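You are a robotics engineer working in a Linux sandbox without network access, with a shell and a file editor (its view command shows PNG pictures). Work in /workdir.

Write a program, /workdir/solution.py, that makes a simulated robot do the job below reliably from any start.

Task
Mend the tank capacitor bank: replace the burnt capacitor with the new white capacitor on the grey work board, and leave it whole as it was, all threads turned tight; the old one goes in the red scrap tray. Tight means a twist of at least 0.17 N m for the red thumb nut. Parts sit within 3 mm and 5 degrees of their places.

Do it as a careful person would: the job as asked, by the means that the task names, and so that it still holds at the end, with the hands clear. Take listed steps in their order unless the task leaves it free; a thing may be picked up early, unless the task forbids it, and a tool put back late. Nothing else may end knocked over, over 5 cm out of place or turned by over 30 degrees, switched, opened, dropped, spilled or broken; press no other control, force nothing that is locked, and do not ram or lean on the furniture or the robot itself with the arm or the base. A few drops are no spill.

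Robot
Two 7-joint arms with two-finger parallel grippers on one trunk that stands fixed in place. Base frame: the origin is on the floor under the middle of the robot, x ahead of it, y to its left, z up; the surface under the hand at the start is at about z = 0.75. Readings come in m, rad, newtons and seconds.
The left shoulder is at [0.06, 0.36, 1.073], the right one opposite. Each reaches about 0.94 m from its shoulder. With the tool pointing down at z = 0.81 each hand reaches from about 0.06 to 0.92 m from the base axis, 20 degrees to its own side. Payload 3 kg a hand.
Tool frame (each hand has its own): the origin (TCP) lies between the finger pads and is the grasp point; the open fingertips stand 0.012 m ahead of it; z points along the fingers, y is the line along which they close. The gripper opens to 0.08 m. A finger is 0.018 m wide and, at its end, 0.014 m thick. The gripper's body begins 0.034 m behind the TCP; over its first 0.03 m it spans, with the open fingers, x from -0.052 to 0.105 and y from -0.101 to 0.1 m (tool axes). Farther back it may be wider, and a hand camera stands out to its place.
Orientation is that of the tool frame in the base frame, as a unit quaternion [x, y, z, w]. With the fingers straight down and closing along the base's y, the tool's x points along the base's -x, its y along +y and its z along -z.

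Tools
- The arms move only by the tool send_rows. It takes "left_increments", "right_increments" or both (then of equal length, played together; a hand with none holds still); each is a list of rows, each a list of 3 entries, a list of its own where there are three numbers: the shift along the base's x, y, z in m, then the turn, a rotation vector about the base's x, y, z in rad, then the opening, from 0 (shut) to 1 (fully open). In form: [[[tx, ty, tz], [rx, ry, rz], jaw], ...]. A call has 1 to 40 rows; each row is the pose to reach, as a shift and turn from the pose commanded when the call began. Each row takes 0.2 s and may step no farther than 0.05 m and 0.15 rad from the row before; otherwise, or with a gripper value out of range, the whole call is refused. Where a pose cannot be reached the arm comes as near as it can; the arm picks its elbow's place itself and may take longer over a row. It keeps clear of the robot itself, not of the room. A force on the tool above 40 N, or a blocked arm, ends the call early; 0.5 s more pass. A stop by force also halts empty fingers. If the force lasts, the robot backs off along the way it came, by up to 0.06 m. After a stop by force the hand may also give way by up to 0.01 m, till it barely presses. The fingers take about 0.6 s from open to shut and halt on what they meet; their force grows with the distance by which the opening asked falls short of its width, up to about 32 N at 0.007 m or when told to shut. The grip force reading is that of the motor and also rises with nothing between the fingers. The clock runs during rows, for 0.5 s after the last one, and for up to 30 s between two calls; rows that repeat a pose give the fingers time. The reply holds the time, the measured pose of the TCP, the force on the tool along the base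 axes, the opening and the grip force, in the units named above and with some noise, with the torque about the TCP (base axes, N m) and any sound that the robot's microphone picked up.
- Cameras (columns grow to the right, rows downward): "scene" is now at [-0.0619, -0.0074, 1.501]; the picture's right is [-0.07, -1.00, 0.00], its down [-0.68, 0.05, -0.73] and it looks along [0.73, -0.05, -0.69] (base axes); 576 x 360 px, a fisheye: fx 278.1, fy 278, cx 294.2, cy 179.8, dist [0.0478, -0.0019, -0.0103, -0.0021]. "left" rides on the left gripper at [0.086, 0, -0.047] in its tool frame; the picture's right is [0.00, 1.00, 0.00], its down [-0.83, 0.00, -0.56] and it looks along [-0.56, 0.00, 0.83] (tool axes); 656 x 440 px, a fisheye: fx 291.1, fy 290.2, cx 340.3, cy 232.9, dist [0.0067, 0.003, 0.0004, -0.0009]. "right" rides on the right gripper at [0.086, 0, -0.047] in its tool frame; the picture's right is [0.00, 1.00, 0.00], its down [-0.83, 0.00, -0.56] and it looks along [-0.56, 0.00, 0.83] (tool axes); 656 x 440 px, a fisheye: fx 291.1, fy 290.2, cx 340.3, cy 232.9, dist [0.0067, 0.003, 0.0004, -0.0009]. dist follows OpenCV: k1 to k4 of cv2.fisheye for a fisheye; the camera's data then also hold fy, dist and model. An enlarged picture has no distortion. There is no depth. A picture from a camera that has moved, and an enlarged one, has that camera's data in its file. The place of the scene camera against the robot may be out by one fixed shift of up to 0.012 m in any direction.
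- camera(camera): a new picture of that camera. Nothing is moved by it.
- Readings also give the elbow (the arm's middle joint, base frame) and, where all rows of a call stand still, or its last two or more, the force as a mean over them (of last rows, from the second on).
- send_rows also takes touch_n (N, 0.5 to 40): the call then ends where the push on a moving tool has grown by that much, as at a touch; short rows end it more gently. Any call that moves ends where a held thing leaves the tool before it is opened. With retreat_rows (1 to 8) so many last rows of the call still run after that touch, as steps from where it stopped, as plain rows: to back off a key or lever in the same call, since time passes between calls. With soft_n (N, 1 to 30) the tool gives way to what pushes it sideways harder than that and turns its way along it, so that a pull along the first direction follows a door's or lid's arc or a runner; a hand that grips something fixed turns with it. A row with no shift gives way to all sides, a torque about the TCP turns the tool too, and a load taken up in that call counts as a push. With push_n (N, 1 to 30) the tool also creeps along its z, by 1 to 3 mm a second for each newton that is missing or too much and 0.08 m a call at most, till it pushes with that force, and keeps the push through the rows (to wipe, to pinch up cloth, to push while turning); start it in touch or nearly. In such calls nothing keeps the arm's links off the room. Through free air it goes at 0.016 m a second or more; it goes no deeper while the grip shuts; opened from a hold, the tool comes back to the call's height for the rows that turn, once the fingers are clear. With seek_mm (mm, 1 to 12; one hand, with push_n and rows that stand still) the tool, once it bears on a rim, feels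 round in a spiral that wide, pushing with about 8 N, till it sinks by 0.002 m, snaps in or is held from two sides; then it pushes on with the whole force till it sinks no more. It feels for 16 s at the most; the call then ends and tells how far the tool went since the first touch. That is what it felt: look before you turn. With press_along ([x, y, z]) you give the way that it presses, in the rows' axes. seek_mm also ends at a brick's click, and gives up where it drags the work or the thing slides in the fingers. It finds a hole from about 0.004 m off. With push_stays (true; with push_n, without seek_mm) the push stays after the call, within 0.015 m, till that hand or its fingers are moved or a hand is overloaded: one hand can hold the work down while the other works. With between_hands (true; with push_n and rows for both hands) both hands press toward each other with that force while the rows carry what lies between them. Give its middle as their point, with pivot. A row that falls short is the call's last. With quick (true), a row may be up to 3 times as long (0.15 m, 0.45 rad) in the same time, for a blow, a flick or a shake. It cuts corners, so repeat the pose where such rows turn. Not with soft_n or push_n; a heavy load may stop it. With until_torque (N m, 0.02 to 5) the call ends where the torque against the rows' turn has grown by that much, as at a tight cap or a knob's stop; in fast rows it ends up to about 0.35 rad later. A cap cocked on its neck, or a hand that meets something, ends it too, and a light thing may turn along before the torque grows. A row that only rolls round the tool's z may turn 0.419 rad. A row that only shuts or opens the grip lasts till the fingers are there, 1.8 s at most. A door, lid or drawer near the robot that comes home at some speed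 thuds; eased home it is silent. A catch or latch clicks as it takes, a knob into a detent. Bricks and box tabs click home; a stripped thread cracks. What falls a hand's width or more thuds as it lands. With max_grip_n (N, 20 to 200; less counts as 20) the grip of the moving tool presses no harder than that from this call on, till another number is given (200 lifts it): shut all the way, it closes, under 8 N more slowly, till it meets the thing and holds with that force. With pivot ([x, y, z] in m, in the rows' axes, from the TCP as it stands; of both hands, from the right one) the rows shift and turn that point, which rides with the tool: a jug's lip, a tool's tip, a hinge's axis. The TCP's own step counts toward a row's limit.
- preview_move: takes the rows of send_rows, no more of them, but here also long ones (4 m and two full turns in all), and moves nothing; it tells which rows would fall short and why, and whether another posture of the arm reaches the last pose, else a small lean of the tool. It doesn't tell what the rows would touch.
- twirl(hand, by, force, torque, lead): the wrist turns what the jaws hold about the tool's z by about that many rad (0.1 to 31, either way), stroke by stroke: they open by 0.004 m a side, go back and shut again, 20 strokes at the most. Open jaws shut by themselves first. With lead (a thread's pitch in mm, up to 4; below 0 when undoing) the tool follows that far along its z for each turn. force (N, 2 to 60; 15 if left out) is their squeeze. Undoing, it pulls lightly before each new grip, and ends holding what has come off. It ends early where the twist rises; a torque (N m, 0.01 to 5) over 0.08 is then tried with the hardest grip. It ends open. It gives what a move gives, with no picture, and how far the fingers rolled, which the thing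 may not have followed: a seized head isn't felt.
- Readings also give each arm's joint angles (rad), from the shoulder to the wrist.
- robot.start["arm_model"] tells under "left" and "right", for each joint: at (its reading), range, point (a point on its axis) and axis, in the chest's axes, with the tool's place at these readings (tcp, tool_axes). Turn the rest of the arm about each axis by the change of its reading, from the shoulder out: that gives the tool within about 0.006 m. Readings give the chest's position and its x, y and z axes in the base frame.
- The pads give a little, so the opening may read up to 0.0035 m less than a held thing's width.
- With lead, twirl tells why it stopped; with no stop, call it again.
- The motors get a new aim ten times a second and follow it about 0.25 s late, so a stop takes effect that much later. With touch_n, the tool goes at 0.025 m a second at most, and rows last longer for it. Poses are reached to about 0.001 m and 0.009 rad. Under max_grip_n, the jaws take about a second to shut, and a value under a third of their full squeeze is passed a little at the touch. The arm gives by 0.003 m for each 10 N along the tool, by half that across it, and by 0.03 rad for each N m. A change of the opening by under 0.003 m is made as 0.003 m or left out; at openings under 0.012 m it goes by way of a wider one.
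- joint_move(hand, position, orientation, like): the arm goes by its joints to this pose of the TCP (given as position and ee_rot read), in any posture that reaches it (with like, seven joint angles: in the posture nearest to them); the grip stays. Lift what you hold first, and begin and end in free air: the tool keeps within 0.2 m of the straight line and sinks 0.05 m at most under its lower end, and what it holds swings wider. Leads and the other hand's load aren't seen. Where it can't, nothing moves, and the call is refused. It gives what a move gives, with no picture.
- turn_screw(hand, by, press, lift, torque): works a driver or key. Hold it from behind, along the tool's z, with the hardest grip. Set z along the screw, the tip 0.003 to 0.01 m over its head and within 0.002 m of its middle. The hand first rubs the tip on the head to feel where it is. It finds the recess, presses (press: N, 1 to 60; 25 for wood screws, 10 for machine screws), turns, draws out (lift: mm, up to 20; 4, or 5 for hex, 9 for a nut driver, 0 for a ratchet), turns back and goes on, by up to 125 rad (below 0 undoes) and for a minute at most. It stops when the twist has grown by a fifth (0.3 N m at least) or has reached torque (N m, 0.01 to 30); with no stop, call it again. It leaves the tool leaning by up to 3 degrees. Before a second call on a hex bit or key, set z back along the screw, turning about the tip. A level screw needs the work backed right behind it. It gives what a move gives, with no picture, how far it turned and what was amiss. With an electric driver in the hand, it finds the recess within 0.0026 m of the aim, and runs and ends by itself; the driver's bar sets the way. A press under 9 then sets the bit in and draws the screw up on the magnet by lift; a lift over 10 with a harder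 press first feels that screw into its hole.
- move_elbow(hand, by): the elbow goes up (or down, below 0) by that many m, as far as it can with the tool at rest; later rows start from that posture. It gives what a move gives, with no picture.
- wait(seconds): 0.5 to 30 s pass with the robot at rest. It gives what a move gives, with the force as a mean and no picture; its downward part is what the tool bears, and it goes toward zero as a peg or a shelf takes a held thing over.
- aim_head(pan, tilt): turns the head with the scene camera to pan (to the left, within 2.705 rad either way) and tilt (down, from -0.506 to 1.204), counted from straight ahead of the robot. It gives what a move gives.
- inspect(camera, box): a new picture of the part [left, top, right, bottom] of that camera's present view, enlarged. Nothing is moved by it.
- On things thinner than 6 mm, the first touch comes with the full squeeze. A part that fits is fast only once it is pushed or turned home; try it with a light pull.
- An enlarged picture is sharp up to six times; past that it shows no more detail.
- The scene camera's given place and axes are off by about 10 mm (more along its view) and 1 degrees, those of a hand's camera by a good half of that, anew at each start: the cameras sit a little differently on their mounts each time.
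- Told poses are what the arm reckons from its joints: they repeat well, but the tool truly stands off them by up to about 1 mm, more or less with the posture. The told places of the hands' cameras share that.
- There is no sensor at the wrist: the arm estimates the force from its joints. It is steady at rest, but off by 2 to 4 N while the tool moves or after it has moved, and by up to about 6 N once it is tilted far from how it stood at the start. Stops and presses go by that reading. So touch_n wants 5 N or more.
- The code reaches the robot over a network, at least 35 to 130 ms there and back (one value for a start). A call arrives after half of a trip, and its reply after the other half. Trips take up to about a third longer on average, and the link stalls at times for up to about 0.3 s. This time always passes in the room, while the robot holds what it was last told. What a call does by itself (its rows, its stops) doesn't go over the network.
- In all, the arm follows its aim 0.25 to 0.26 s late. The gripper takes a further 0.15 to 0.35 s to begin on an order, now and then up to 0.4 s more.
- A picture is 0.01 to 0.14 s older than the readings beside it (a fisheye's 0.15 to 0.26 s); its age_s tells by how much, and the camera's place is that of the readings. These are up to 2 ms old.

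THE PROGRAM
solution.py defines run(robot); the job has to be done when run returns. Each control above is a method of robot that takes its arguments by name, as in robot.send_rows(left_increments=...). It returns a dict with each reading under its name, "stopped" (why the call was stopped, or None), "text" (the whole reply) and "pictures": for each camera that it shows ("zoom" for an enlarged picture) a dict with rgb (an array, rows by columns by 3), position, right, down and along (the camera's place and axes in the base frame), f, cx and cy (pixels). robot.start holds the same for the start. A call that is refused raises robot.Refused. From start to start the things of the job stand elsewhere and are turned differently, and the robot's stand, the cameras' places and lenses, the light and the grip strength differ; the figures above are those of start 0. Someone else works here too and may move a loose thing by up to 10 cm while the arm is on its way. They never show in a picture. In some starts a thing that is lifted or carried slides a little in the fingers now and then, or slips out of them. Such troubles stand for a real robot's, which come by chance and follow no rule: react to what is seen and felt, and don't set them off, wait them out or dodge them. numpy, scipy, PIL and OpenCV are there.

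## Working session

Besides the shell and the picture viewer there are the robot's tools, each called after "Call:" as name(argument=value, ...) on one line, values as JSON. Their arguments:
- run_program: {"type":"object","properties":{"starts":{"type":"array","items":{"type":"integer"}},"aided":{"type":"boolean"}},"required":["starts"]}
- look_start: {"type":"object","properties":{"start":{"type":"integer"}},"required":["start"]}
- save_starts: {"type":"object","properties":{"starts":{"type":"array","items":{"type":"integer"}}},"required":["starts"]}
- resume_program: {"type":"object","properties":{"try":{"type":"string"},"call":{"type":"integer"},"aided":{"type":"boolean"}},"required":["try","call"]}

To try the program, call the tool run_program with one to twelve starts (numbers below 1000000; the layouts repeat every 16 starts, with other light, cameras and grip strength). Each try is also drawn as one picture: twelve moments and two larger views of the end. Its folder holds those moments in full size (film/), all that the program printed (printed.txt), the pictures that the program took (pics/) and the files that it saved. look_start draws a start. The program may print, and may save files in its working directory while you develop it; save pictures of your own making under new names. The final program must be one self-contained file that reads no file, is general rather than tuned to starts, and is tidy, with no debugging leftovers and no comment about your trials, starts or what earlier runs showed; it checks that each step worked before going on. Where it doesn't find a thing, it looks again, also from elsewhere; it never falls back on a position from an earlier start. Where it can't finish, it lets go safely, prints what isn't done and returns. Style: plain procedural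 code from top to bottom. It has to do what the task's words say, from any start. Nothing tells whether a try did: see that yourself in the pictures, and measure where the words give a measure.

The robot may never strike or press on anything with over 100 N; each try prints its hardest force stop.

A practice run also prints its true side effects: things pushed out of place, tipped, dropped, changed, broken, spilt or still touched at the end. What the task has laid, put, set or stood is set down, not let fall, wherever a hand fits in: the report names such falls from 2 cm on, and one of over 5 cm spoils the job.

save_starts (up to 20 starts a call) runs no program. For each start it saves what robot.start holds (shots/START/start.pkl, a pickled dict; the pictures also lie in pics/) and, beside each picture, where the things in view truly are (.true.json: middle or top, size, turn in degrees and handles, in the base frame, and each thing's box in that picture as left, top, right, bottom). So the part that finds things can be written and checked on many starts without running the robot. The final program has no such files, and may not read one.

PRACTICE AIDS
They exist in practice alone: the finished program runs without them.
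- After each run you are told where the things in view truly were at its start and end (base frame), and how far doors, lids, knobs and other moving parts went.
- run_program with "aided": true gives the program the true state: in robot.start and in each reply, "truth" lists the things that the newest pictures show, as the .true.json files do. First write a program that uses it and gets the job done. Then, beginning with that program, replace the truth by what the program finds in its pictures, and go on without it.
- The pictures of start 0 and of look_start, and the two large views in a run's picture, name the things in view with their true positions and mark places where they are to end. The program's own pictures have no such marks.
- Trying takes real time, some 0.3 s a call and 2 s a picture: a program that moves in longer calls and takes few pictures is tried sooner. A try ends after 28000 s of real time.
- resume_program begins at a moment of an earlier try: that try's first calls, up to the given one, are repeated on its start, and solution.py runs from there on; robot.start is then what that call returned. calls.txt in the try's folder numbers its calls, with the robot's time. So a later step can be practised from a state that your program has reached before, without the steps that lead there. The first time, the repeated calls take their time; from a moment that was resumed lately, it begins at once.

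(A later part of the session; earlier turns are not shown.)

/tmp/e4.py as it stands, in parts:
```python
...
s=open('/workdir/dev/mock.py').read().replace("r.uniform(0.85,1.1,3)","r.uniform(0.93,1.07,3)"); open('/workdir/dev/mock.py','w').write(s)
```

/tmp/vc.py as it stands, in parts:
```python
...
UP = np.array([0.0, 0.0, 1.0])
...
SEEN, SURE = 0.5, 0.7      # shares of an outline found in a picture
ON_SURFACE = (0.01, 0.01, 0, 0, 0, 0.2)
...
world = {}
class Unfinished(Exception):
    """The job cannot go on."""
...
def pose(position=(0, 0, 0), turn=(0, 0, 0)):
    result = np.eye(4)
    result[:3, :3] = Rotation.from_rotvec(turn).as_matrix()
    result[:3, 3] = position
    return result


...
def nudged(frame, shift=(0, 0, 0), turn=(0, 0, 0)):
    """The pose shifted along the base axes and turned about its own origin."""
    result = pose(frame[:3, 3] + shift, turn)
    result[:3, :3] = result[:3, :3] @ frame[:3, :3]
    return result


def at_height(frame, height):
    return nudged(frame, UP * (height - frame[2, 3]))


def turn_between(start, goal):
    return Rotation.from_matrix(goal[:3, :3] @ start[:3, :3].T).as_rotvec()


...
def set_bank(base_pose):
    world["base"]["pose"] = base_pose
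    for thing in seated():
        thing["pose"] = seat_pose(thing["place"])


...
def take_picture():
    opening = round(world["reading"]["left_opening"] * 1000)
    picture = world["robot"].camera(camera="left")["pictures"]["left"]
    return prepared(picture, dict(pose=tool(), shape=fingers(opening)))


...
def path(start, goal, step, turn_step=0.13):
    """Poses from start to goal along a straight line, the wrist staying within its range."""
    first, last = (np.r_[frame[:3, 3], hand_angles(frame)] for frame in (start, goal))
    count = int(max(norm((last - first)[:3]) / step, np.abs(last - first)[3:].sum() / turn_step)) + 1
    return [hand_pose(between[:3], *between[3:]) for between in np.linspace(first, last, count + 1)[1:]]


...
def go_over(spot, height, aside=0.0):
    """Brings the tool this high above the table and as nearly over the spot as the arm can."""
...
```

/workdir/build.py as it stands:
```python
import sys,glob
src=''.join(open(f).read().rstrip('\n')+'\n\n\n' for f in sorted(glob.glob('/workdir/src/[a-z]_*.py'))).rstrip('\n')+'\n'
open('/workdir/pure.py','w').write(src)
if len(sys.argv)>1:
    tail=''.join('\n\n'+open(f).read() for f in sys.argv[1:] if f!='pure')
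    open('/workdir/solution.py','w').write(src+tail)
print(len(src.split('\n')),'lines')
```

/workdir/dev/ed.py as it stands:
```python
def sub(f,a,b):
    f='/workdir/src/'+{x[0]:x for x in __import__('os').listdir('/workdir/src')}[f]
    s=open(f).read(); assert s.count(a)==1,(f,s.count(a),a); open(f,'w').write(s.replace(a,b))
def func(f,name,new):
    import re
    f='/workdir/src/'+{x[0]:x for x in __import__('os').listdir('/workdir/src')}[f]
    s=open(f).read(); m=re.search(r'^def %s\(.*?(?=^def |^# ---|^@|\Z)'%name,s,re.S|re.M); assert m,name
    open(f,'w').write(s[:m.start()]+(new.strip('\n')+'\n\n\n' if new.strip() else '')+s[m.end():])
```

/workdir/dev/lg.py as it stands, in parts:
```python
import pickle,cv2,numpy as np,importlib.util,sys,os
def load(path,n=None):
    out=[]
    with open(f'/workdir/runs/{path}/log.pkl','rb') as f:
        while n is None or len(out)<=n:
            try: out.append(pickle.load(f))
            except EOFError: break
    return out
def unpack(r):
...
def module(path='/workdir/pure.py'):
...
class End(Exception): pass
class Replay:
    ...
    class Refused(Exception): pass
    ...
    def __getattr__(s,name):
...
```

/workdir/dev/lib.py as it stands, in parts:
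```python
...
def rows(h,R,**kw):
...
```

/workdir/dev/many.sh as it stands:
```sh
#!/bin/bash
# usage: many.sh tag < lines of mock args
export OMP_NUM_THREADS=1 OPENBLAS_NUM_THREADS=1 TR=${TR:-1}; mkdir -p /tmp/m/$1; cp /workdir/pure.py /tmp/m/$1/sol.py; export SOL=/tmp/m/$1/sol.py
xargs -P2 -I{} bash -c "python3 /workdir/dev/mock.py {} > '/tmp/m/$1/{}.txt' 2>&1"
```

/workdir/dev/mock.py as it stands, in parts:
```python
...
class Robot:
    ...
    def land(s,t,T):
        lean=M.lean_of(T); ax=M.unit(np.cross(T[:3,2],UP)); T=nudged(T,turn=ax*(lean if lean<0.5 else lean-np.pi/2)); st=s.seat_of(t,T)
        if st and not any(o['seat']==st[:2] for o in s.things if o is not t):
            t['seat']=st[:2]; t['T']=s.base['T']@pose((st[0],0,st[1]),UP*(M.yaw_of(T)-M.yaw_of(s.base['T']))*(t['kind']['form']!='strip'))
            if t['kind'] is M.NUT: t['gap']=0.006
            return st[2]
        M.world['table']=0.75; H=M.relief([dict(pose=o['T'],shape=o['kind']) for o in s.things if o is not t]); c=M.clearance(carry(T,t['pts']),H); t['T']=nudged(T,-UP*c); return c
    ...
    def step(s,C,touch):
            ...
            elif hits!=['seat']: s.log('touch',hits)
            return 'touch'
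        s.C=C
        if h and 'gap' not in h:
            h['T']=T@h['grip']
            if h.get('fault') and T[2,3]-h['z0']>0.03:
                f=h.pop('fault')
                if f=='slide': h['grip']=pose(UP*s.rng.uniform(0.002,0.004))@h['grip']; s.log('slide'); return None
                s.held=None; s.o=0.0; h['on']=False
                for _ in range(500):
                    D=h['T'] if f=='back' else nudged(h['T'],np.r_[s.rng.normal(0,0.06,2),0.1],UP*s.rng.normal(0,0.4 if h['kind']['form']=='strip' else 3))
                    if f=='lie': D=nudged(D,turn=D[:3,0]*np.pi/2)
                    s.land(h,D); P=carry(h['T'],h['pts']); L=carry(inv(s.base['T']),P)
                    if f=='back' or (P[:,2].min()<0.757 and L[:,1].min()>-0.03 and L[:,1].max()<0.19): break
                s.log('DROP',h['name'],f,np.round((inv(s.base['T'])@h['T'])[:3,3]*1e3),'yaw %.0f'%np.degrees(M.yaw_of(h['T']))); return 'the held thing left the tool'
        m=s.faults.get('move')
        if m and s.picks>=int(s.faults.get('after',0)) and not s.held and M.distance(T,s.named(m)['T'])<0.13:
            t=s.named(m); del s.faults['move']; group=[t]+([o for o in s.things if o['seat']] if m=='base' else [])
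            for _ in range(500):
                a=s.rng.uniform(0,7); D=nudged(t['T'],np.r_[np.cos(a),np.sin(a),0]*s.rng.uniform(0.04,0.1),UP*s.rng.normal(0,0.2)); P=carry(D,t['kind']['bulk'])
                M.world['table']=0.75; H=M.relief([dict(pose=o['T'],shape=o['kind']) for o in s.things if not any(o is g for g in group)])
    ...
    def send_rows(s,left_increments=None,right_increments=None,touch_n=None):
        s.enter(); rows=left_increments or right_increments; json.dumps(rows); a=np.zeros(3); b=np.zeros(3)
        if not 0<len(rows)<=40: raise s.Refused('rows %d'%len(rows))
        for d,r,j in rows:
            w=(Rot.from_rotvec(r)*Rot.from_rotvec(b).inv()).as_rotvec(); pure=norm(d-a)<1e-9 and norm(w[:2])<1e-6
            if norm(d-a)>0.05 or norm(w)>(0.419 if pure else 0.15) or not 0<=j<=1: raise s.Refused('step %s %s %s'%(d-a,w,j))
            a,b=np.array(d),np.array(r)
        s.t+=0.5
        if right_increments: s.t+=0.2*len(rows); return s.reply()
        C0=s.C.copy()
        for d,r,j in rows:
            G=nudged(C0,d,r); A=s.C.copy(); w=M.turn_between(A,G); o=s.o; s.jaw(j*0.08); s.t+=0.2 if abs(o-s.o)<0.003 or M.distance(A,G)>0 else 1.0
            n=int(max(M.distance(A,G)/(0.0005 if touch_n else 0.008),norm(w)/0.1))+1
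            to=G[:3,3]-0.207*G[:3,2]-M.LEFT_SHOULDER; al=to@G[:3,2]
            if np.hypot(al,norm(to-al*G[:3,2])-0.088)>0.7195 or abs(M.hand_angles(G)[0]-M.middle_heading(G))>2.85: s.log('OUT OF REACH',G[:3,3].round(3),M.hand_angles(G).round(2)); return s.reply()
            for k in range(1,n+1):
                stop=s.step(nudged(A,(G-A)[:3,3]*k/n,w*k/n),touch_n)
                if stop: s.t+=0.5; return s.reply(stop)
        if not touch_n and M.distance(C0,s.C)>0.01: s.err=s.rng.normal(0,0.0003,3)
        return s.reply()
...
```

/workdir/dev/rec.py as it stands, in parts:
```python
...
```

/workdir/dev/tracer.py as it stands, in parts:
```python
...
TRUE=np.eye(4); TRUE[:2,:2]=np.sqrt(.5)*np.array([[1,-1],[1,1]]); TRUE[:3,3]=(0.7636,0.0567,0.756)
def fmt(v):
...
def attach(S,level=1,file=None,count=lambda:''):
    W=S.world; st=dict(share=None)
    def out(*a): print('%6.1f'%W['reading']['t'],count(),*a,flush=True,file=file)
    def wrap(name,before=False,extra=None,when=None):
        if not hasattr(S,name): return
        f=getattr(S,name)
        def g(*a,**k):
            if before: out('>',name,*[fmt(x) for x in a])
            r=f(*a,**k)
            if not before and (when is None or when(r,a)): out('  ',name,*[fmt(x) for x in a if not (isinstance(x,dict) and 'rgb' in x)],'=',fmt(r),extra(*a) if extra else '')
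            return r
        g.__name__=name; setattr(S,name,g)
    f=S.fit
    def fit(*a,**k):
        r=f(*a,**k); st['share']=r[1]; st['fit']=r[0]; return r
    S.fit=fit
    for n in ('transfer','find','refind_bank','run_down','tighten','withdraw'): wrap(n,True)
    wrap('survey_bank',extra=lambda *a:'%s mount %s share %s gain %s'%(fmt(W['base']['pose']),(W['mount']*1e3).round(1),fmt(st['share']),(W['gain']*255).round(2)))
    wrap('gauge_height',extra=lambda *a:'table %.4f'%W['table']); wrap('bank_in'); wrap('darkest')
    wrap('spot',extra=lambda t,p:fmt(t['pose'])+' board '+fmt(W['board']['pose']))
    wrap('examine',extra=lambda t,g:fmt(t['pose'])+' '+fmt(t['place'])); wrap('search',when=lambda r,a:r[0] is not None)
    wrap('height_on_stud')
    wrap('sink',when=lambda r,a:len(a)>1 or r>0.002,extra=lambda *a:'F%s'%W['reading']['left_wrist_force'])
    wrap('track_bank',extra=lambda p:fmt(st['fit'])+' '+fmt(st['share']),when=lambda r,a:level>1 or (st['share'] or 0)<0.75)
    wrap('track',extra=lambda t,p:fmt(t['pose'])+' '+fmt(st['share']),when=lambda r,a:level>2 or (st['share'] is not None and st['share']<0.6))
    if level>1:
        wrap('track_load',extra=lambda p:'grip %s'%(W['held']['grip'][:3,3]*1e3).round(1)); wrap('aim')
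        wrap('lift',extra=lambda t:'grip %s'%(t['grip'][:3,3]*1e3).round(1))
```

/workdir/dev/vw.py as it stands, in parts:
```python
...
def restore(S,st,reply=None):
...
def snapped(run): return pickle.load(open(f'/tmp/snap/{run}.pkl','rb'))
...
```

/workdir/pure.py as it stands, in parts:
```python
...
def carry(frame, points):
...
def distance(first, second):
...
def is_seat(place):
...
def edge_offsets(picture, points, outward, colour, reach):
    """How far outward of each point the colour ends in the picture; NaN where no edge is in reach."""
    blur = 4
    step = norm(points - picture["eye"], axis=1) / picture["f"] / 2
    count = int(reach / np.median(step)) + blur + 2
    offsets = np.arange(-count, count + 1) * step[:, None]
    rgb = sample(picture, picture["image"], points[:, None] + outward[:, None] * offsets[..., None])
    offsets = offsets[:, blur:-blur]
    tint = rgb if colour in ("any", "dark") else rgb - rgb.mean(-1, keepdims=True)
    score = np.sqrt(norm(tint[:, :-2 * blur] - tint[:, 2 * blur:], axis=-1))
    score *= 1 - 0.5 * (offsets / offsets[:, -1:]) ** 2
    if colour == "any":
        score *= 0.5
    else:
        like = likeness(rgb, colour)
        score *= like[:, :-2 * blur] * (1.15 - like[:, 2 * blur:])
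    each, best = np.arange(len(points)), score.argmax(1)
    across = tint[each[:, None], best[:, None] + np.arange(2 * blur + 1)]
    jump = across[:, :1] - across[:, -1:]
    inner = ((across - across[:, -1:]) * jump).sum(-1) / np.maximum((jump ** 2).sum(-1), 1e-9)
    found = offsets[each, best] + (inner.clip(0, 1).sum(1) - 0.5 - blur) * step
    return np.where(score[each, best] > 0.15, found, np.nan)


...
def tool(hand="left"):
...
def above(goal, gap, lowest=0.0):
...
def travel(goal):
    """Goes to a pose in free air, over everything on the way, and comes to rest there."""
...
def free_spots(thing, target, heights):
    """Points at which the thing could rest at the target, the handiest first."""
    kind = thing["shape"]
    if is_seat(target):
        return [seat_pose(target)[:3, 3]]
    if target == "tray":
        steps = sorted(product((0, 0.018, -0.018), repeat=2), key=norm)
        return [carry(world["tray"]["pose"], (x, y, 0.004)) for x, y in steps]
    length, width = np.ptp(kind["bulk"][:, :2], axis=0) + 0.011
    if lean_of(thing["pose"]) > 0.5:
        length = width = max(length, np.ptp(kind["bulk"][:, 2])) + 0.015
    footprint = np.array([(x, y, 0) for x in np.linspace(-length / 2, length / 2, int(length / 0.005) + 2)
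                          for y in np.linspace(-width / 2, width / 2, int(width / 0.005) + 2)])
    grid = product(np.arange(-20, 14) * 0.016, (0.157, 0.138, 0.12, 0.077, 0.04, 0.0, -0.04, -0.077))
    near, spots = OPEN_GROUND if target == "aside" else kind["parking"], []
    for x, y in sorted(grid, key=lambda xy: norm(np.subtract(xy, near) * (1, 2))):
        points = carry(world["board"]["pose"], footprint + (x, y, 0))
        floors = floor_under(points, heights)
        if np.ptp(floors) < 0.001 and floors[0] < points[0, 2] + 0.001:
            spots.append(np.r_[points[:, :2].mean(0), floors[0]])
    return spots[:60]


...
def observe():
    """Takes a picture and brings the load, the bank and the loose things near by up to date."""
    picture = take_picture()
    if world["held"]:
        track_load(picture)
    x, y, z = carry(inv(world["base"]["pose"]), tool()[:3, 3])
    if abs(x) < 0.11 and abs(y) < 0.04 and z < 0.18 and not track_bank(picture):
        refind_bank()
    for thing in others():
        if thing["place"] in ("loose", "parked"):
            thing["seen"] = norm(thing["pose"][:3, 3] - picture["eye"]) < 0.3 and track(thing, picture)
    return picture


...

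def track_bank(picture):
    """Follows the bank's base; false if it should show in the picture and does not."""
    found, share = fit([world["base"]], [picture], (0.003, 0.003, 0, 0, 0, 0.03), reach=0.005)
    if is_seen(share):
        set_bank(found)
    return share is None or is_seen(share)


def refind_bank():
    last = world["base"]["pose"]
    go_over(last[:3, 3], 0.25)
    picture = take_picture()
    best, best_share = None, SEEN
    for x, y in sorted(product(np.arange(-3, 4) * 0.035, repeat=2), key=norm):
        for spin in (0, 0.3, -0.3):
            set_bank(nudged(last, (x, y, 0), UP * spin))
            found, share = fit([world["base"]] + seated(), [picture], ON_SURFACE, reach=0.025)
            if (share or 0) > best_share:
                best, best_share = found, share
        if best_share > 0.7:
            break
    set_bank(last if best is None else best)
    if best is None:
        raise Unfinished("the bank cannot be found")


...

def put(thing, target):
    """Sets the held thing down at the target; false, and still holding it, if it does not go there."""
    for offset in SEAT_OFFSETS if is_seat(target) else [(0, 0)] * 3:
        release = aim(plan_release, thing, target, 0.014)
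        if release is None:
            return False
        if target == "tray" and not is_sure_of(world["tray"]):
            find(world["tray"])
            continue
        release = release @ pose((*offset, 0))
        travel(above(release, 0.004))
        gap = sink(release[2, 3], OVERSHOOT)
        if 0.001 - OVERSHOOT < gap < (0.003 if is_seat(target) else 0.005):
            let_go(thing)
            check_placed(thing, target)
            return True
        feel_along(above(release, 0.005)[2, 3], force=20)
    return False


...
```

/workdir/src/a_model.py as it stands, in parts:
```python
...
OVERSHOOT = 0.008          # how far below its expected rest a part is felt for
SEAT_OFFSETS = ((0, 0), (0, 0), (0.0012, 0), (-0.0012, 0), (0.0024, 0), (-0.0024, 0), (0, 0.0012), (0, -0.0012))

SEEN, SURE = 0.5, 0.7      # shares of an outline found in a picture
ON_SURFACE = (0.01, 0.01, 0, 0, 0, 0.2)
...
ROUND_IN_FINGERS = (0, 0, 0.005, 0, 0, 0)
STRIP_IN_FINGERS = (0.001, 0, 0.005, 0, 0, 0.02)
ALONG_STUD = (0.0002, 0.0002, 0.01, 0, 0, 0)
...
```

View /tmp/x.png

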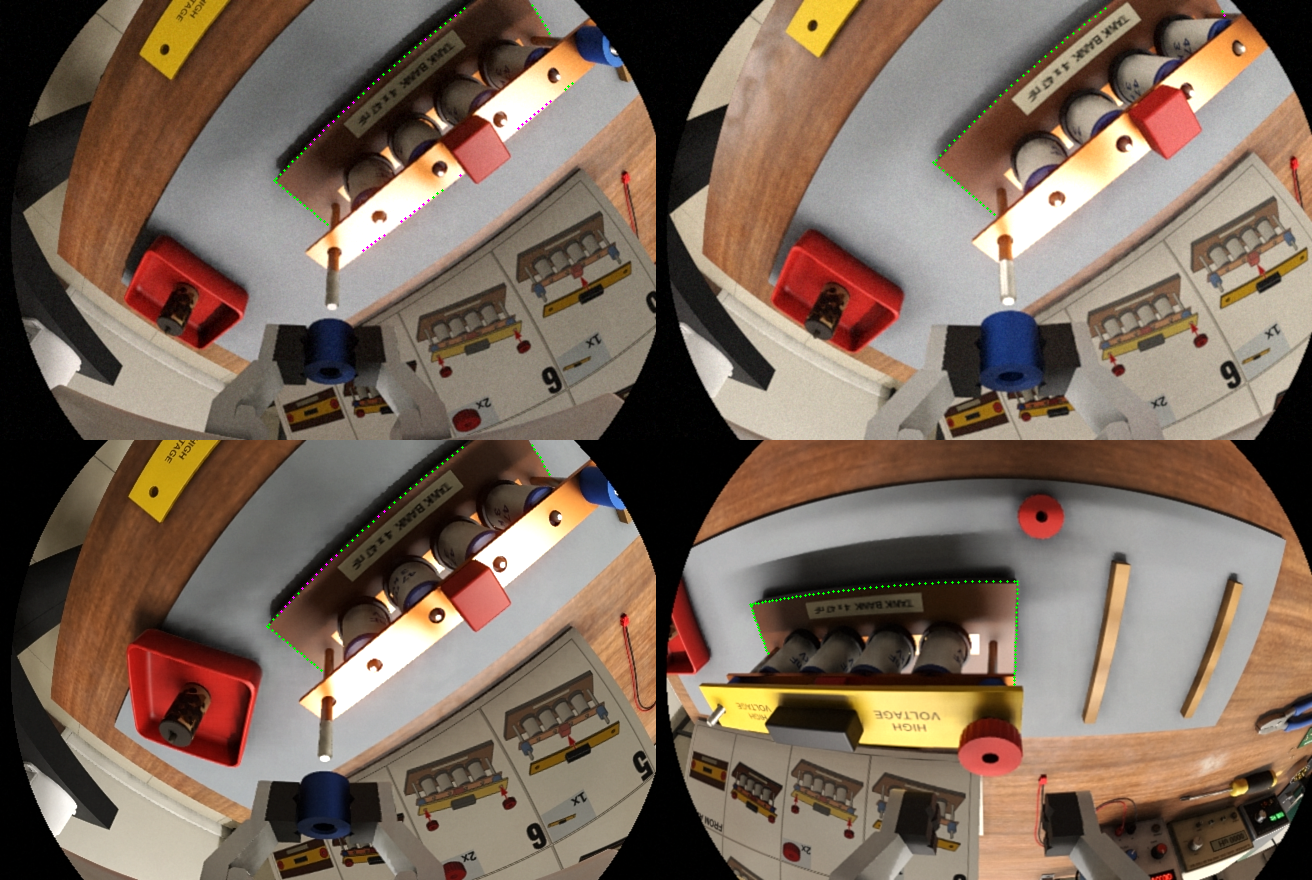

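```bash
cd /workdir && python3 - <<'E'
exec(open('/workdir/dev/ed.py').read())
sub('b','''    return np.where(score[each, best] > 0.15, found, np.nan)''','''    return np.where(score[each, best] > (0.09 if colour == "brown" else 0.15), found, np.nan)''')
sub('a','''SEEN, SURE = 0.5, 0.7      # shares of an outline found in a picture''','''FAINT, SEEN, SURE = 0.35, 0.5, 0.7   # shares of an outline found in a picture''')
sub('a','STRIP_IN_FINGERS = (0.001, 0, 0.005, 0, 0, 0.02)','STRIP_IN_FINGERS = (0.001, 0, 0.005, 0, 0, 0)')
sub('a','SEAT_OFFSETS = ((0, 0), (0, 0), (0.0012, 0), (-0.0012, 0), (0.0024, 0), (-0.0024, 0), (0, 0.0012), (0, -0.0012))',
 'SEAT_OFFSETS = ((0, 0), (0, 0), (0.0012, 0), (-0.0012, 0), (0, 0.0012), (0, -0.0012))')
func('e','track_bank','''
def track_bank(picture):
    """Follows the bank's base, and gives the share of its outline that was found."""
    found, share = fit([world["base"]], [picture], (0.003, 0.003, 0, 0, 0, 0.03), reach=0.005)
    if (share or 0) > FAINT:
        set_bank(found)
    return share
''')
func('e','refind_bank','''
def refind_bank():
    """Looks for the bank from above: where it was, and then farther and farther round that."""
    last = world["base"]["pose"]
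    shifts = sorted(product(np.arange(-3, 4) * 0.035, repeat=2), key=norm)
    for aside in (0, -np.pi / 2):
        go_over(last[:3, 3], 0.22, aside)
        picture = take_picture()
        for shift, spin in product(shifts, (0, 0.3, -0.3)):
            set_bank(nudged(last, (*shift, 0), UP * spin))
            set_bank(fit([world["base"]], [picture], ON_SURFACE, reach=0.025)[0])
            if (track_bank(picture) or 0) > SURE:
                return
        set_bank(last)
    raise Unfinished("the bank cannot be found")
''')
sub('e','''    if abs(x) < 0.11 and abs(y) < 0.04 and z < 0.18 and not track_bank(picture):
        refind_bank()
''','''    share = track_bank(picture) if abs(x) < 0.11 and abs(y) < 0.04 and z < 0.18 else None
    if share is not None and share <= FAINT:
        refind_bank()
''')
E
python3 build.py dev/tracer.py dev/rec.py; cd dev; cat > t36.py <<'E'
from vw import *
import time
S=module(); rng=np.random.default_rng(0); inv=np.linalg.inv
cases=[('013_start30',114),('013_start24',3),('013_start21',3),('013_start17',3),('013_start27',3)]
for run in ('013_start24','013_start16'):
    print([(i,round(st['reading']['left_position'][2],2)) for k,i,st,x in snapped(run) if k=='pic' and st['reading']['left_position'][2]>0.94])
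for run,c in cases:
    sn=[s for s in snapped(run) if s[0]=='pic']
    kind,i,st,x=[s for s in sn if s[1]==c][0]
    if c==3: st=dict([s for s in sn if s[1]>15][0][2],reading=st['reading'])
    for k in range(5):
        by,p=restore(S,st,x)
        a=rng.uniform(0,7); d=0 if k==0 else rng.uniform(0.03,0.1)
        S.set_bank(S.nudged(S.at_height(TRUE,S.world['base']['pose'][2,3]),(d*np.cos(a),d*np.sin(a),0),S.UP*rng.normal(0,0.2)*(k>0)))
        S.go_over=lambda *a:None; S.take_picture=lambda:p; l=fmt(S.world['base']['pose']); t=time.time()
        try: S.refind_bank(); print(run,c,l,'->',fmt(S.world['base']['pose']),'%.1fs'%(time.time()-t))
        except S.Unfinished: print(run,c,l,'fail','%.1fs'%(time.time()-t))
E
python3 t36.py
```

```text
1315 lines
[(3, 1.0), (218, 1.0)]
[(3, 1.0)]
013_start30 114 <0.0 0.0 -0.0 y-0.0 l0.0> -> <-0.1 3.3 -0.0 y1.0 l0.0> 0.0s
013_start30 114 <27.4 -14.9 -0.0 y-6.1 l0.0> -> <-0.1 3.3 -0.0 y1.0 l0.0> 0.1s
013_start30 114 <56.4 -45.5 -0.0 y10.9 l0.0> -> <-0.1 3.3 -0.0 y1.0 l0.0> 0.2s
013_start30 114 <-94.8 11.6 -0.0 y-7.1 l0.0> -> <-0.1 3.4 -0.0 y1.0 l0.0> 1.1s
013_start30 114 <64.9 -62.4 -0.0 y-2.5 l0.0> -> <-0.1 3.3 -0.0 y1.0 l0.0> 1.1s
013_start24 3 <0.0 0.0 0.0 y-0.0 l0.0> -> <0.2 1.1 -0.0 y-0.1 l0.0> 0.0s
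013_start24 3 <35.2 -58.1 0.0 y4.7 l0.0> -> <0.2 1.1 -0.0 y-0.1 l0.0> 1.1s
013_start24 3 <-18.1 26.3 0.0 y15.7 l0.0> -> <0.2 1.1 -0.0 y-0.1 l0.0> 0.0s
013_start24 3 <-54.2 -52.3 0.0 y10.4 l0.0> -> <0.2 1.1 -0.0 y-0.1 l0.0> 1.4s
013_start24 3 <-32.3 94.4 0.0 y-10.6 l0.0> -> <0.1 1.1 -0.0 y-0.1 l0.0> 1.0s
013_start21 3 <0.0 0.0 0.2 y-0.0 l0.0> -> <0.1 -0.2 0.2 y0.1 l0.0> 0.0s
013_start21 3 <-35.9 -44.5 0.2 y-1.8 l0.0> -> <0.1 -0.2 0.2 y0.1 l0.0> 0.4s
013_start21 3 <-28.9 -60.2 0.2 y4.1 l0.0> -> <0.1 -0.3 0.2 y0.1 l0.0> 0.8s
013_start21 3 <-79.8 46.3 0.2 y9.0 l0.0> -> <0.1 -0.2 0.2 y0.1 l0.0> 1.5s
013_start21 3 <-10.3 69.2 0.2 y17.3 l0.0> -> <0.1 -0.2 0.2 y0.1 l0.0> 0.5s
013_start17 3 <0.0 0.0 0.2 y-0.0 l0.0> -> <0.4 -0.8 0.2 y-0.1 l0.0> 0.0s
013_start17 3 <-34.7 85.6 0.2 y16.7 l0.0> -> <0.4 -0.8 0.2 y-0.1 l0.0> 0.9s
013_start17 3 <-32.5 -15.1 0.2 y15.1 l0.0> -> <0.4 -0.8 0.2 y-0.1 l0.0> 0.0s
013_start17 3 <0.6 -46.8 0.2 y-0.1 l0.0> -> <0.4 -0.8 0.2 y-0.1 l0.0> 0.8s
013_start17 3 <49.8 -19.6 0.2 y4.5 l0.0> -> <0.4 -0.8 0.2 y-0.1 l0.0> 0.2s
013_start27 3 <0.0 0.0 0.0 y-0.0 l0.0> -> <-1.0 0.2 -0.0 y0.2 l0.0> 0.0s
013_start27 3 <22.7 24.8 0.0 y-5.0 l0.0> -> <-1.0 0.2 -0.0 y0.2 l0.0> 0.0s
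013_start27 3 <29.9 20.7 0.0 y-5.7 l0.0> -> <-1.0 0.2 -0.0 y0.3 l0.0> 0.2s
013_start27 3 <20.2 74.3 0.0 y18.1 l0.0> -> <-1.0 0.2 -0.0 y0.2 l0.0> 0.9s
013_start27 3 <49.4 -25.3 0.0 y-25.3 l0.0> -> <-1.1 0.2 -0.0 y0.2 l0.0> 0.2s
```

```bash
cd /workdir/dev && cat > t37.py <<'E'
from lg import *
import glob
from scipy.spatial.transform import Rotation as R
S=module(); rows=[]
def T(r): return S.pose(r['left_position'],R.from_quat(r['left_ee_rot']).as_rotvec())
for run in sorted(glob.glob('/workdir/runs/013_*')):
    L=load(os.path.basename(run)); aim=T(L[0][2]); seg=[]; why='start'
    for i,(n,k,r) in enumerate(L[1:],1):
        if 'left_position' not in r or n=='camera': continue
        if n=='twirl' or r['stopped']:
            if len(seg)>=3: rows.append((why,len(seg),np.mean(seg,0),np.std(seg,0,ddof=1),run[-7:],i))
            aim=T(r); seg=[]; why='twirl' if n=='twirl' else r['stopped'][:12]+(' F%d'%(np.linalg.norm(r['left_wrist_force'])>2.5)); continue
        if n=='send_rows' and 'left_increments' in k:
            last=k['left_increments'][-1]; aim=S.nudged(aim,last[0],last[1]); M=T(r)
            if np.linalg.norm(last[0])>0.008: seg.append([*(M-aim)[:3,3]*1e3,*np.degrees(S.turn_between(aim,M))])
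np.set_printoptions(precision=2,suppress=True,linewidth=200)
for w in sorted({r[0] for r in rows}):
    m=[r for r in rows if r[0]==w]; M=np.array([r[2] for r in m])
    print(w,len(m),'n',np.mean([r[1] for r in m]).round(1),'\n  mean',M.mean(0),'sd of means',M.std(0),'max',abs(M).max(0),'\n  within',np.sqrt(np.mean([r[3]**2 for r in m],0)))
E
python3 t37.py
```

```text
start 12 n 4.0 
  mean [-0.01  0.02 -0.11  0.    0.01 -0.  ] sd of means [0.15 0.17 0.18 0.05 0.06 0.05] max [0.32 0.49 0.53 0.13 0.12 0.11] 
  within [0.24 0.26 0.31 0.15 0.14 0.1 ]
stopped in r F0 126 n 7.0 
  mean [-0.2   0.16 -0.2   0.01  0.01  0.01] sd of means [0.35 0.34 0.24 0.18 0.16 0.15] max [0.94 1.52 1.32 0.61 0.49 0.38] 
  within [0.26 0.27 0.29 0.13 0.14 0.15]
stopped in r F1 43 n 6.1 
  mean [-0.52  0.23 -0.43  0.04 -0.01 -0.  ] sd of means [0.38 0.49 0.52 0.28 0.26 0.15] max [1.3  1.87 2.   0.89 1.01 0.31] 
  within [0.27 0.28 0.28 0.14 0.14 0.16]
twirl 24 n 4.0 
  mean [-0.04  0.07 -0.02 -0.06 -0.01  0.05] sd of means [0.15 0.19 0.18 0.1  0.1  0.17] max [0.27 0.54 0.42 0.23 0.2  0.38] 
  within [0.27 0.27 0.32 0.11 0.1  0.15]
```

```bash
cd /workdir && python3 - <<'E'
exec(open('/workdir/dev/ed.py').read())
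sub('f','''def put(thing, target):''','''def line_up(thing, goal):
    """Repeats the approach until the arm's scatter leaves no point of the load far to one side."""
    points = carry(thing["grip"], thing["shape"]["bulk"])
    for _ in range(6):
        travel(goal)
        if norm((carry(tool(), points) - carry(goal, points))[:, :2], axis=1).max() < 0.0005:
            return


def put(thing, target):''')
sub('f','''        release = release @ pose((*offset, 0))
        travel(above(release, 0.004))
''','''        if is_seat(target):
            release = release @ pose((*offset, 0))
            line_up(thing, above(release, 0.004))
        else:
            travel(above(release, 0.004))
''')
s=open('/workdir/dev/mock.py').read()
s=s.replace("T=nudged(T,turn=ax*(lean if lean<0.5 else lean-np.pi/2))","T=nudged(T,turn=ax*(lean if lean<np.arctan2(t['kind']['width'],t['kind']['top'])*0.95 else lean-np.pi/2))")
s=s.replace("if not touch_n and M.distance(C0,s.C)>0.01:","if not touch_n and M.distance(C0,s.C)>0.0001 and not (s.held and 'gap' in s.held):")
s=s.replace("D=h['T'] if f=='back' else nudged(h['T'],np.r_","D=T0 if f=='back' else nudged(T0,np.r_").replace("s.held=None; s.o=0.0; h['on']=False\n","s.held=None; s.o=0.0; h['on']=False; T0=h['T']\n").replace("s.land(h,D); P=carry","h['seat']=None; s.land(h,D); P=carry")
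open('/workdir/dev/mock.py','w').write(s)
E
python3 build.py dev/tracer.py dev/rec.py; cp pure.py dev/v016.py; for f in /tmp/m/e/*.txt; do echo "$f: $(grep -E 'VERDICT|Stopped|DROP' "$f" | tr '\n' ' ' | cut -c1-260)"; done
(printf '%s\n' "1 1" "14 2" "0 124 drop10=lie" "3 5 drop4=lie" "5 6 drop8=lie" "6 7 drop7=lie" "7 8 drop5=lie" "2 9 drop11=lie" "9 10 move=base after=3" "4 11 move=new after=6" "1 12 move=new after=6" "14 13 move=tray after=6" | dev/many.sh f > /dev/null 2>&1 &)
```

```text
1327 lines
/tmp/m/e/0 217 drop10=lie.txt:    [mock 364] DROP sleeve1 lie [-376.   -6.    3.] yaw -67 Stopped: the sleeve 2 does not go where it belongs. Not done: putting the bank together, tightening the nuts. VERDICT ['guard', 'sleeve0', 'nut0', 'sleeve1', 'nut1'] t 512 own cpu 20 pictures 56 
/tmp/m/e/0 227 drop7=lie.txt:    [mock 306] DROP burnt lie [-129.   47.   13.] yaw 162 VERDICT ok t 729 own cpu 15 pictures 59 
/tmp/m/e/1 201 drop4=lie.txt:    [mock 246] DROP sleeve0 lie [-156.   49.    9.] yaw 90 Stopped: the fingers cannot get round the sleeve 1. Not done: putting the bank together, tightening the nuts. VERDICT ['guard', 'sleeve0', 'nut0', 'nut1'] t 462 own cpu 17 pictures 46 
/tmp/m/e/1 209 drop7=lie.txt:    [mock 304] DROP burnt lie [189.  47.  13.] yaw -5 Stopped: the fingers cannot get round the burnt capacitor. Not done: putting the burnt capacitor in the tray, fitting the new capacitor, putting the bank together, tightening the nuts. VERDICT ['bar', 'guard
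/tmp/m/e/1 216 drop8=lie.txt:    [mock 331] DROP new lie [  673. -2661.     7.] yaw 66 Stopped: the new capacitor cannot be found. Not done: fitting the new capacitor, putting the bank together, tightening the nuts. VERDICT ['bar', 'guard', 'sleeve0', 'nut0', 'sleeve1', 'nut1', 'new'] t 37
/tmp/m/e/10 220 drop5=lie.txt:    [mock 268] DROP sleeve1 lie [208.  87.  18.] yaw 106 Stopped: the fingers cannot get round the sleeve 2. Not done: putting the bank together, tightening the nuts. VERDICT ['guard', 'sleeve0', 'nut0', 'sleeve1', 'nut1'] t 402 own cpu 13 pictures 39 
/tmp/m/e/10 229 drop10=lie.txt:    [mock 378] DROP sleeve1 lie [83. 65.  9.] yaw -148 Stopped: the fingers cannot get round the sleeve 2. Not done: putting the bank together, tightening the nuts. VERDICT ['guard', 'sleeve0', 'nut0', 'sleeve1', 'nut1'] t 398 own cpu 11 pictures 39 
/tmp/m/e/11 204 drop8=lie.txt:    [mock 326] DROP new lie [ 72. 158.   9.] yaw 108 Stopped: there is no place to put the new capacitor down. Not done: fitting the new capacitor, putting the bank together, tightening the nuts. VERDICT ['bar', 'guard', 'sleeve0', 'nut0', 'sleeve1', 'nut1', 'n
/tmp/m/e/11 213 drop4=lie.txt:    [mock 252] DROP sleeve0 lie [546.  -7.   3.] yaw 59 Stopped: the sleeve 1 cannot be found. Not done: taking the bank apart, putting the burnt capacitor in the tray, fitting the new capacitor, putting the bank together, tightening the nuts. VERDICT ['guard',
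/tmp/m/e/11 218 drop11=lie.txt:    [mock 400] DROP sleeve0 lie [-29.  72.   9.] yaw -138 Stopped: the sleeve 1 does not go where it belongs. Not done: putting the bank together, tightening the nuts. VERDICT ['guard', 'sleeve0', 'nut0', 'nut1'] t 530 own cpu 18 pictures 63 
/tmp/m/e/11 232 drop5=lie.txt:    [mock 266] DROP sleeve1 lie [  9. 105.  18.] yaw -132 Stopped: the fingers cannot get round the sleeve 2. Not done: putting the bank together, tightening the nuts. VERDICT ['guard', 'sleeve0', 'nut0', 'sleeve1', 'nut1'] t 395 own cpu 14 pictures 39 
/tmp/m/e/11 236 drop11=lie.txt:    [mock 389] DROP sleeve0 lie [-125.   -8.    9.] yaw 160 Stopped: the fingers cannot get round the sleeve 1. Not done: putting the bank together, tightening the nuts. VERDICT ['guard', 'sleeve0', 'nut0', 'nut1'] t 408 own cpu 12 pictures 41 
/tmp/m/e/12 212 drop11=lie.txt:    [mock 386] DROP sleeve0 lie [130. 177.   3.] yaw 12 Stopped: the sleeve 1 does not go where it belongs. Not done: putting the bank together, tightening the nuts. VERDICT ['guard', 'sleeve0', 'nut0', 'nut1'] t 540 own cpu 20 pictures 62 
/tmp/m/e/12 221 drop7=lie.txt:    [mock 304] DROP burnt lie [-126.  117.   -6.] yaw 29 VERDICT ok t 754 own cpu 16 pictures 62 
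/tmp/m/e/13 211 drop10=lie.txt:    [mock 361] DROP sleeve1 lie [109.  24.   9.] yaw 150 Stopped: the fingers cannot get round the sleeve 2. Not done: putting the bank together, tightening the nuts. VERDICT ['guard', 'sleeve0', 'nut0', 'sleeve1', 'nut1'] t 380 own cpu 11 pictures 36 
/tmp/m/e/13 222 drop8=lie.txt:    [mock 323] DROP new lie [-74. 132.  11.] yaw -108 Stopped: there is no place to put the new capacitor down. Not done: fitting the new capacitor, putting the bank together, tightening the nuts. VERDICT ['bar', 'guard', 'sleeve0', 'nut0', 'sleeve1', 'nut1', '
/tmp/m/e/13 235 drop10=lie.txt:    [mock 363] DROP sleeve1 lie [77. 69.  9.] yaw -41 Stopped: the sleeve 2 does not go where it belongs. Not done: putting the bank together, tightening the nuts. VERDICT ['guard', 'sleeve0', 'nut0', 'sleeve1', 'nut1'] t 532 own cpu 20 pictures 58 
/tmp/m/e/14 214 drop5=lie.txt:    [mock 266] DROP sleeve1 lie [130.  25.   9.] yaw -81 Stopped: the fingers cannot get round the sleeve 2. Not done: taking the bank apart, putting the burnt capacitor in the tray, fitting the new capacitor, putting the bank together, tightening the nuts. VER
/tmp/m/e/14 219 drop4=lie.txt:    [mock 247] DROP sleeve0 lie [-241.   35.    9.] yaw 79 Stopped: the sleeve 1 does not go where it belongs. Not done: putting the bank together, tightening the nuts. VERDICT ['guard', 'sleeve0', 'nut0', 'nut1'] t 562 own cpu 23 pictures 67 
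/tmp/m/e/14 234 drop8=lie.txt:    [mock 323] DROP new lie [-125.   97.   13.] yaw 157 Stopped: there is no place to put the new capacitor down. Not done: fitting the new capacitor, putting the bank together, tightening the nuts. VERDICT ['bar', 'guard', 'sleeve0', 'nut0', 'sleeve1', 'nut1',
/tmp/m/e/2 202 drop5=lie.txt:    [mock 265] DROP sleeve1 lie [179. 169.   3.] yaw 129 Stopped: the sleeve 2 does not go where it belongs. Not done: putting the bank together, tightening the nuts. VERDICT ['guard', 'sleeve0', 'nut0', 'sleeve1', 'nut1'] t 641 own cpu 27 pictures 74 
/tmp/m/e/2 203 drop7=lie.txt:    [mock 303] DROP burnt lie [-175.  152.    7.] yaw -107 Stopped: the fingers cannot get round the burnt capacitor. Not done: putting the burnt capacitor in the tray, fitting the new capacitor, putting the bank together, tightening the nuts. VERDICT ['bar', '
/tmp/m/e/4 231 drop4=lie.txt:    [mock 248] DROP sleeve0 lie [-68. 121.   3.] yaw 167 Stopped: the sleeve 1 does not go where it belongs. Not done: putting the bank together, tightening the nuts. VERDICT ['guard', 'sleeve0', 'nut0', 'nut1'] t 580 own cpu 25 pictures 71 
/tmp/m/e/5 205 drop10=lie.txt:    [mock 360] DROP sleeve1 lie [ 81. 116.   3.] yaw -46 Stopped: the fingers cannot get round the sleeve 2. Not done: putting the bank together, tightening the nuts. VERDICT ['guard', 'sleeve0', 'nut0', 'sleeve1', 'nut1'] t 379 own cpu 11 pictures 36 
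/tmp/m/e/5 210 drop8=lie.txt:    [mock 322] DROP new lie [-263.   10.   13.] yaw -23 Stopped: there is no place to put the new capacitor down. Not done: fitting the new capacitor, putting the bank together, tightening the nuts. VERDICT ['bar', 'guard', 'sleeve0', 'nut0', 'sleeve1', 'nut1',
/tmp/m/e/5 223 drop10=lie.txt:    [mock 366] DROP sleeve1 lie [-96. 117.   3.] yaw -14 Stopped: there is no place to put the sleeve 2 down. Not done: putting the bank together, tightening the nuts. VERDICT ['guard', 'sleeve0', 'nut0', 'sleeve1', 'nut1'] t 457 own cpu 14 pictures 46 
/tmp/m/e/5 224 drop11=lie.txt:    [mock 392] DROP sleeve0 lie [-57. 139.   7.] yaw -175 Stopped: the sleeve 1 does not go where it belongs. Not done: putting the bank together, tightening the nuts. VERDICT ['guard', 'sleeve0', 'nut0', 'nut1'] t 529 own cpu 18 pictures 60 
/tmp/m/e/5 228 drop8=lie.txt:    [mock 321] DROP new lie [  586. -2267.     7.] yaw -45 Stopped: the new capacitor cannot be found. Not done: fitting the new capacitor, putting the bank together, tightening the nuts. VERDICT ['bar', 'guard', 'sleeve0', 'nut0', 'sleeve1', 'nut1', 'new'] t 3
/tmp/m/e/5 230 drop11=lie.txt:    [mock 380] DROP sleeve0 lie [-57.  56.   9.] yaw 171 Stopped: the fingers cannot get round the sleeve 1. Not done: putting the bank together, tightening the nuts. VERDICT ['guard', 'sleeve0', 'nut0', 'nut1'] t 399 own cpu 11 pictures 39 
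/tmp/m/e/5 233 drop7=lie.txt:    [mock 304] DROP burnt lie [ 36. 116.  10.] yaw 88 VERDICT ok t 732 own cpu 17 pictures 59 
/tmp/m/e/6 208 drop5=lie.txt:    [mock 266] DROP sleeve1 lie [1102.   -2.    3.] yaw 91 Stopped: the sleeve 2 cannot be found. Not done: taking the bank apart, putting the burnt capacitor in the tray, fitting the new capacitor, putting the bank together, tightening the nuts. VERDICT ['guar
/tmp/m/e/7 225 drop4=lie.txt:    [mock 246] DROP sleeve0 lie [-151.   68.    9.] yaw -49 Stopped: the fingers cannot get round the sleeve 1. Not done: taking the bank apart, putting the burnt capacitor in the tray, fitting the new capacitor, putting the bank together, tightening the nuts. 
/tmp/m/e/7 226 drop5=lie.txt:    [mock 265] DROP sleeve1 lie [65. 68. -0.] yaw -137 VERDICT ok t 725 own cpu 14 pictures 62 
/tmp/m/e/8 207 drop4=lie.txt:    [mock 246] DROP sleeve0 lie [188.  21.   9.] yaw -89 Stopped: the fingers cannot get round the sleeve 1. Not done: taking the bank apart, putting the burnt capacitor in the tray, fitting the new capacitor, putting the bank together, tightening the nuts. VER
/tmp/m/e/8 215 drop7=lie.txt:    [mock 304] DROP burnt lie [-395.   20.    7.] yaw -114 VERDICT ok t 732 own cpu 16 pictures 60 
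/tmp/m/e/9 206 drop11=lie.txt:    [mock 384] DROP sleeve0 lie [118.  51.   9.] yaw 89 Stopped: the fingers cannot get round the sleeve 1. Not done: putting the bank together, tightening the nuts. VERDICT ['guard', 'sleeve0', 'nut0', 'nut1'] t 403 own cpu 12 pictures 39 
```

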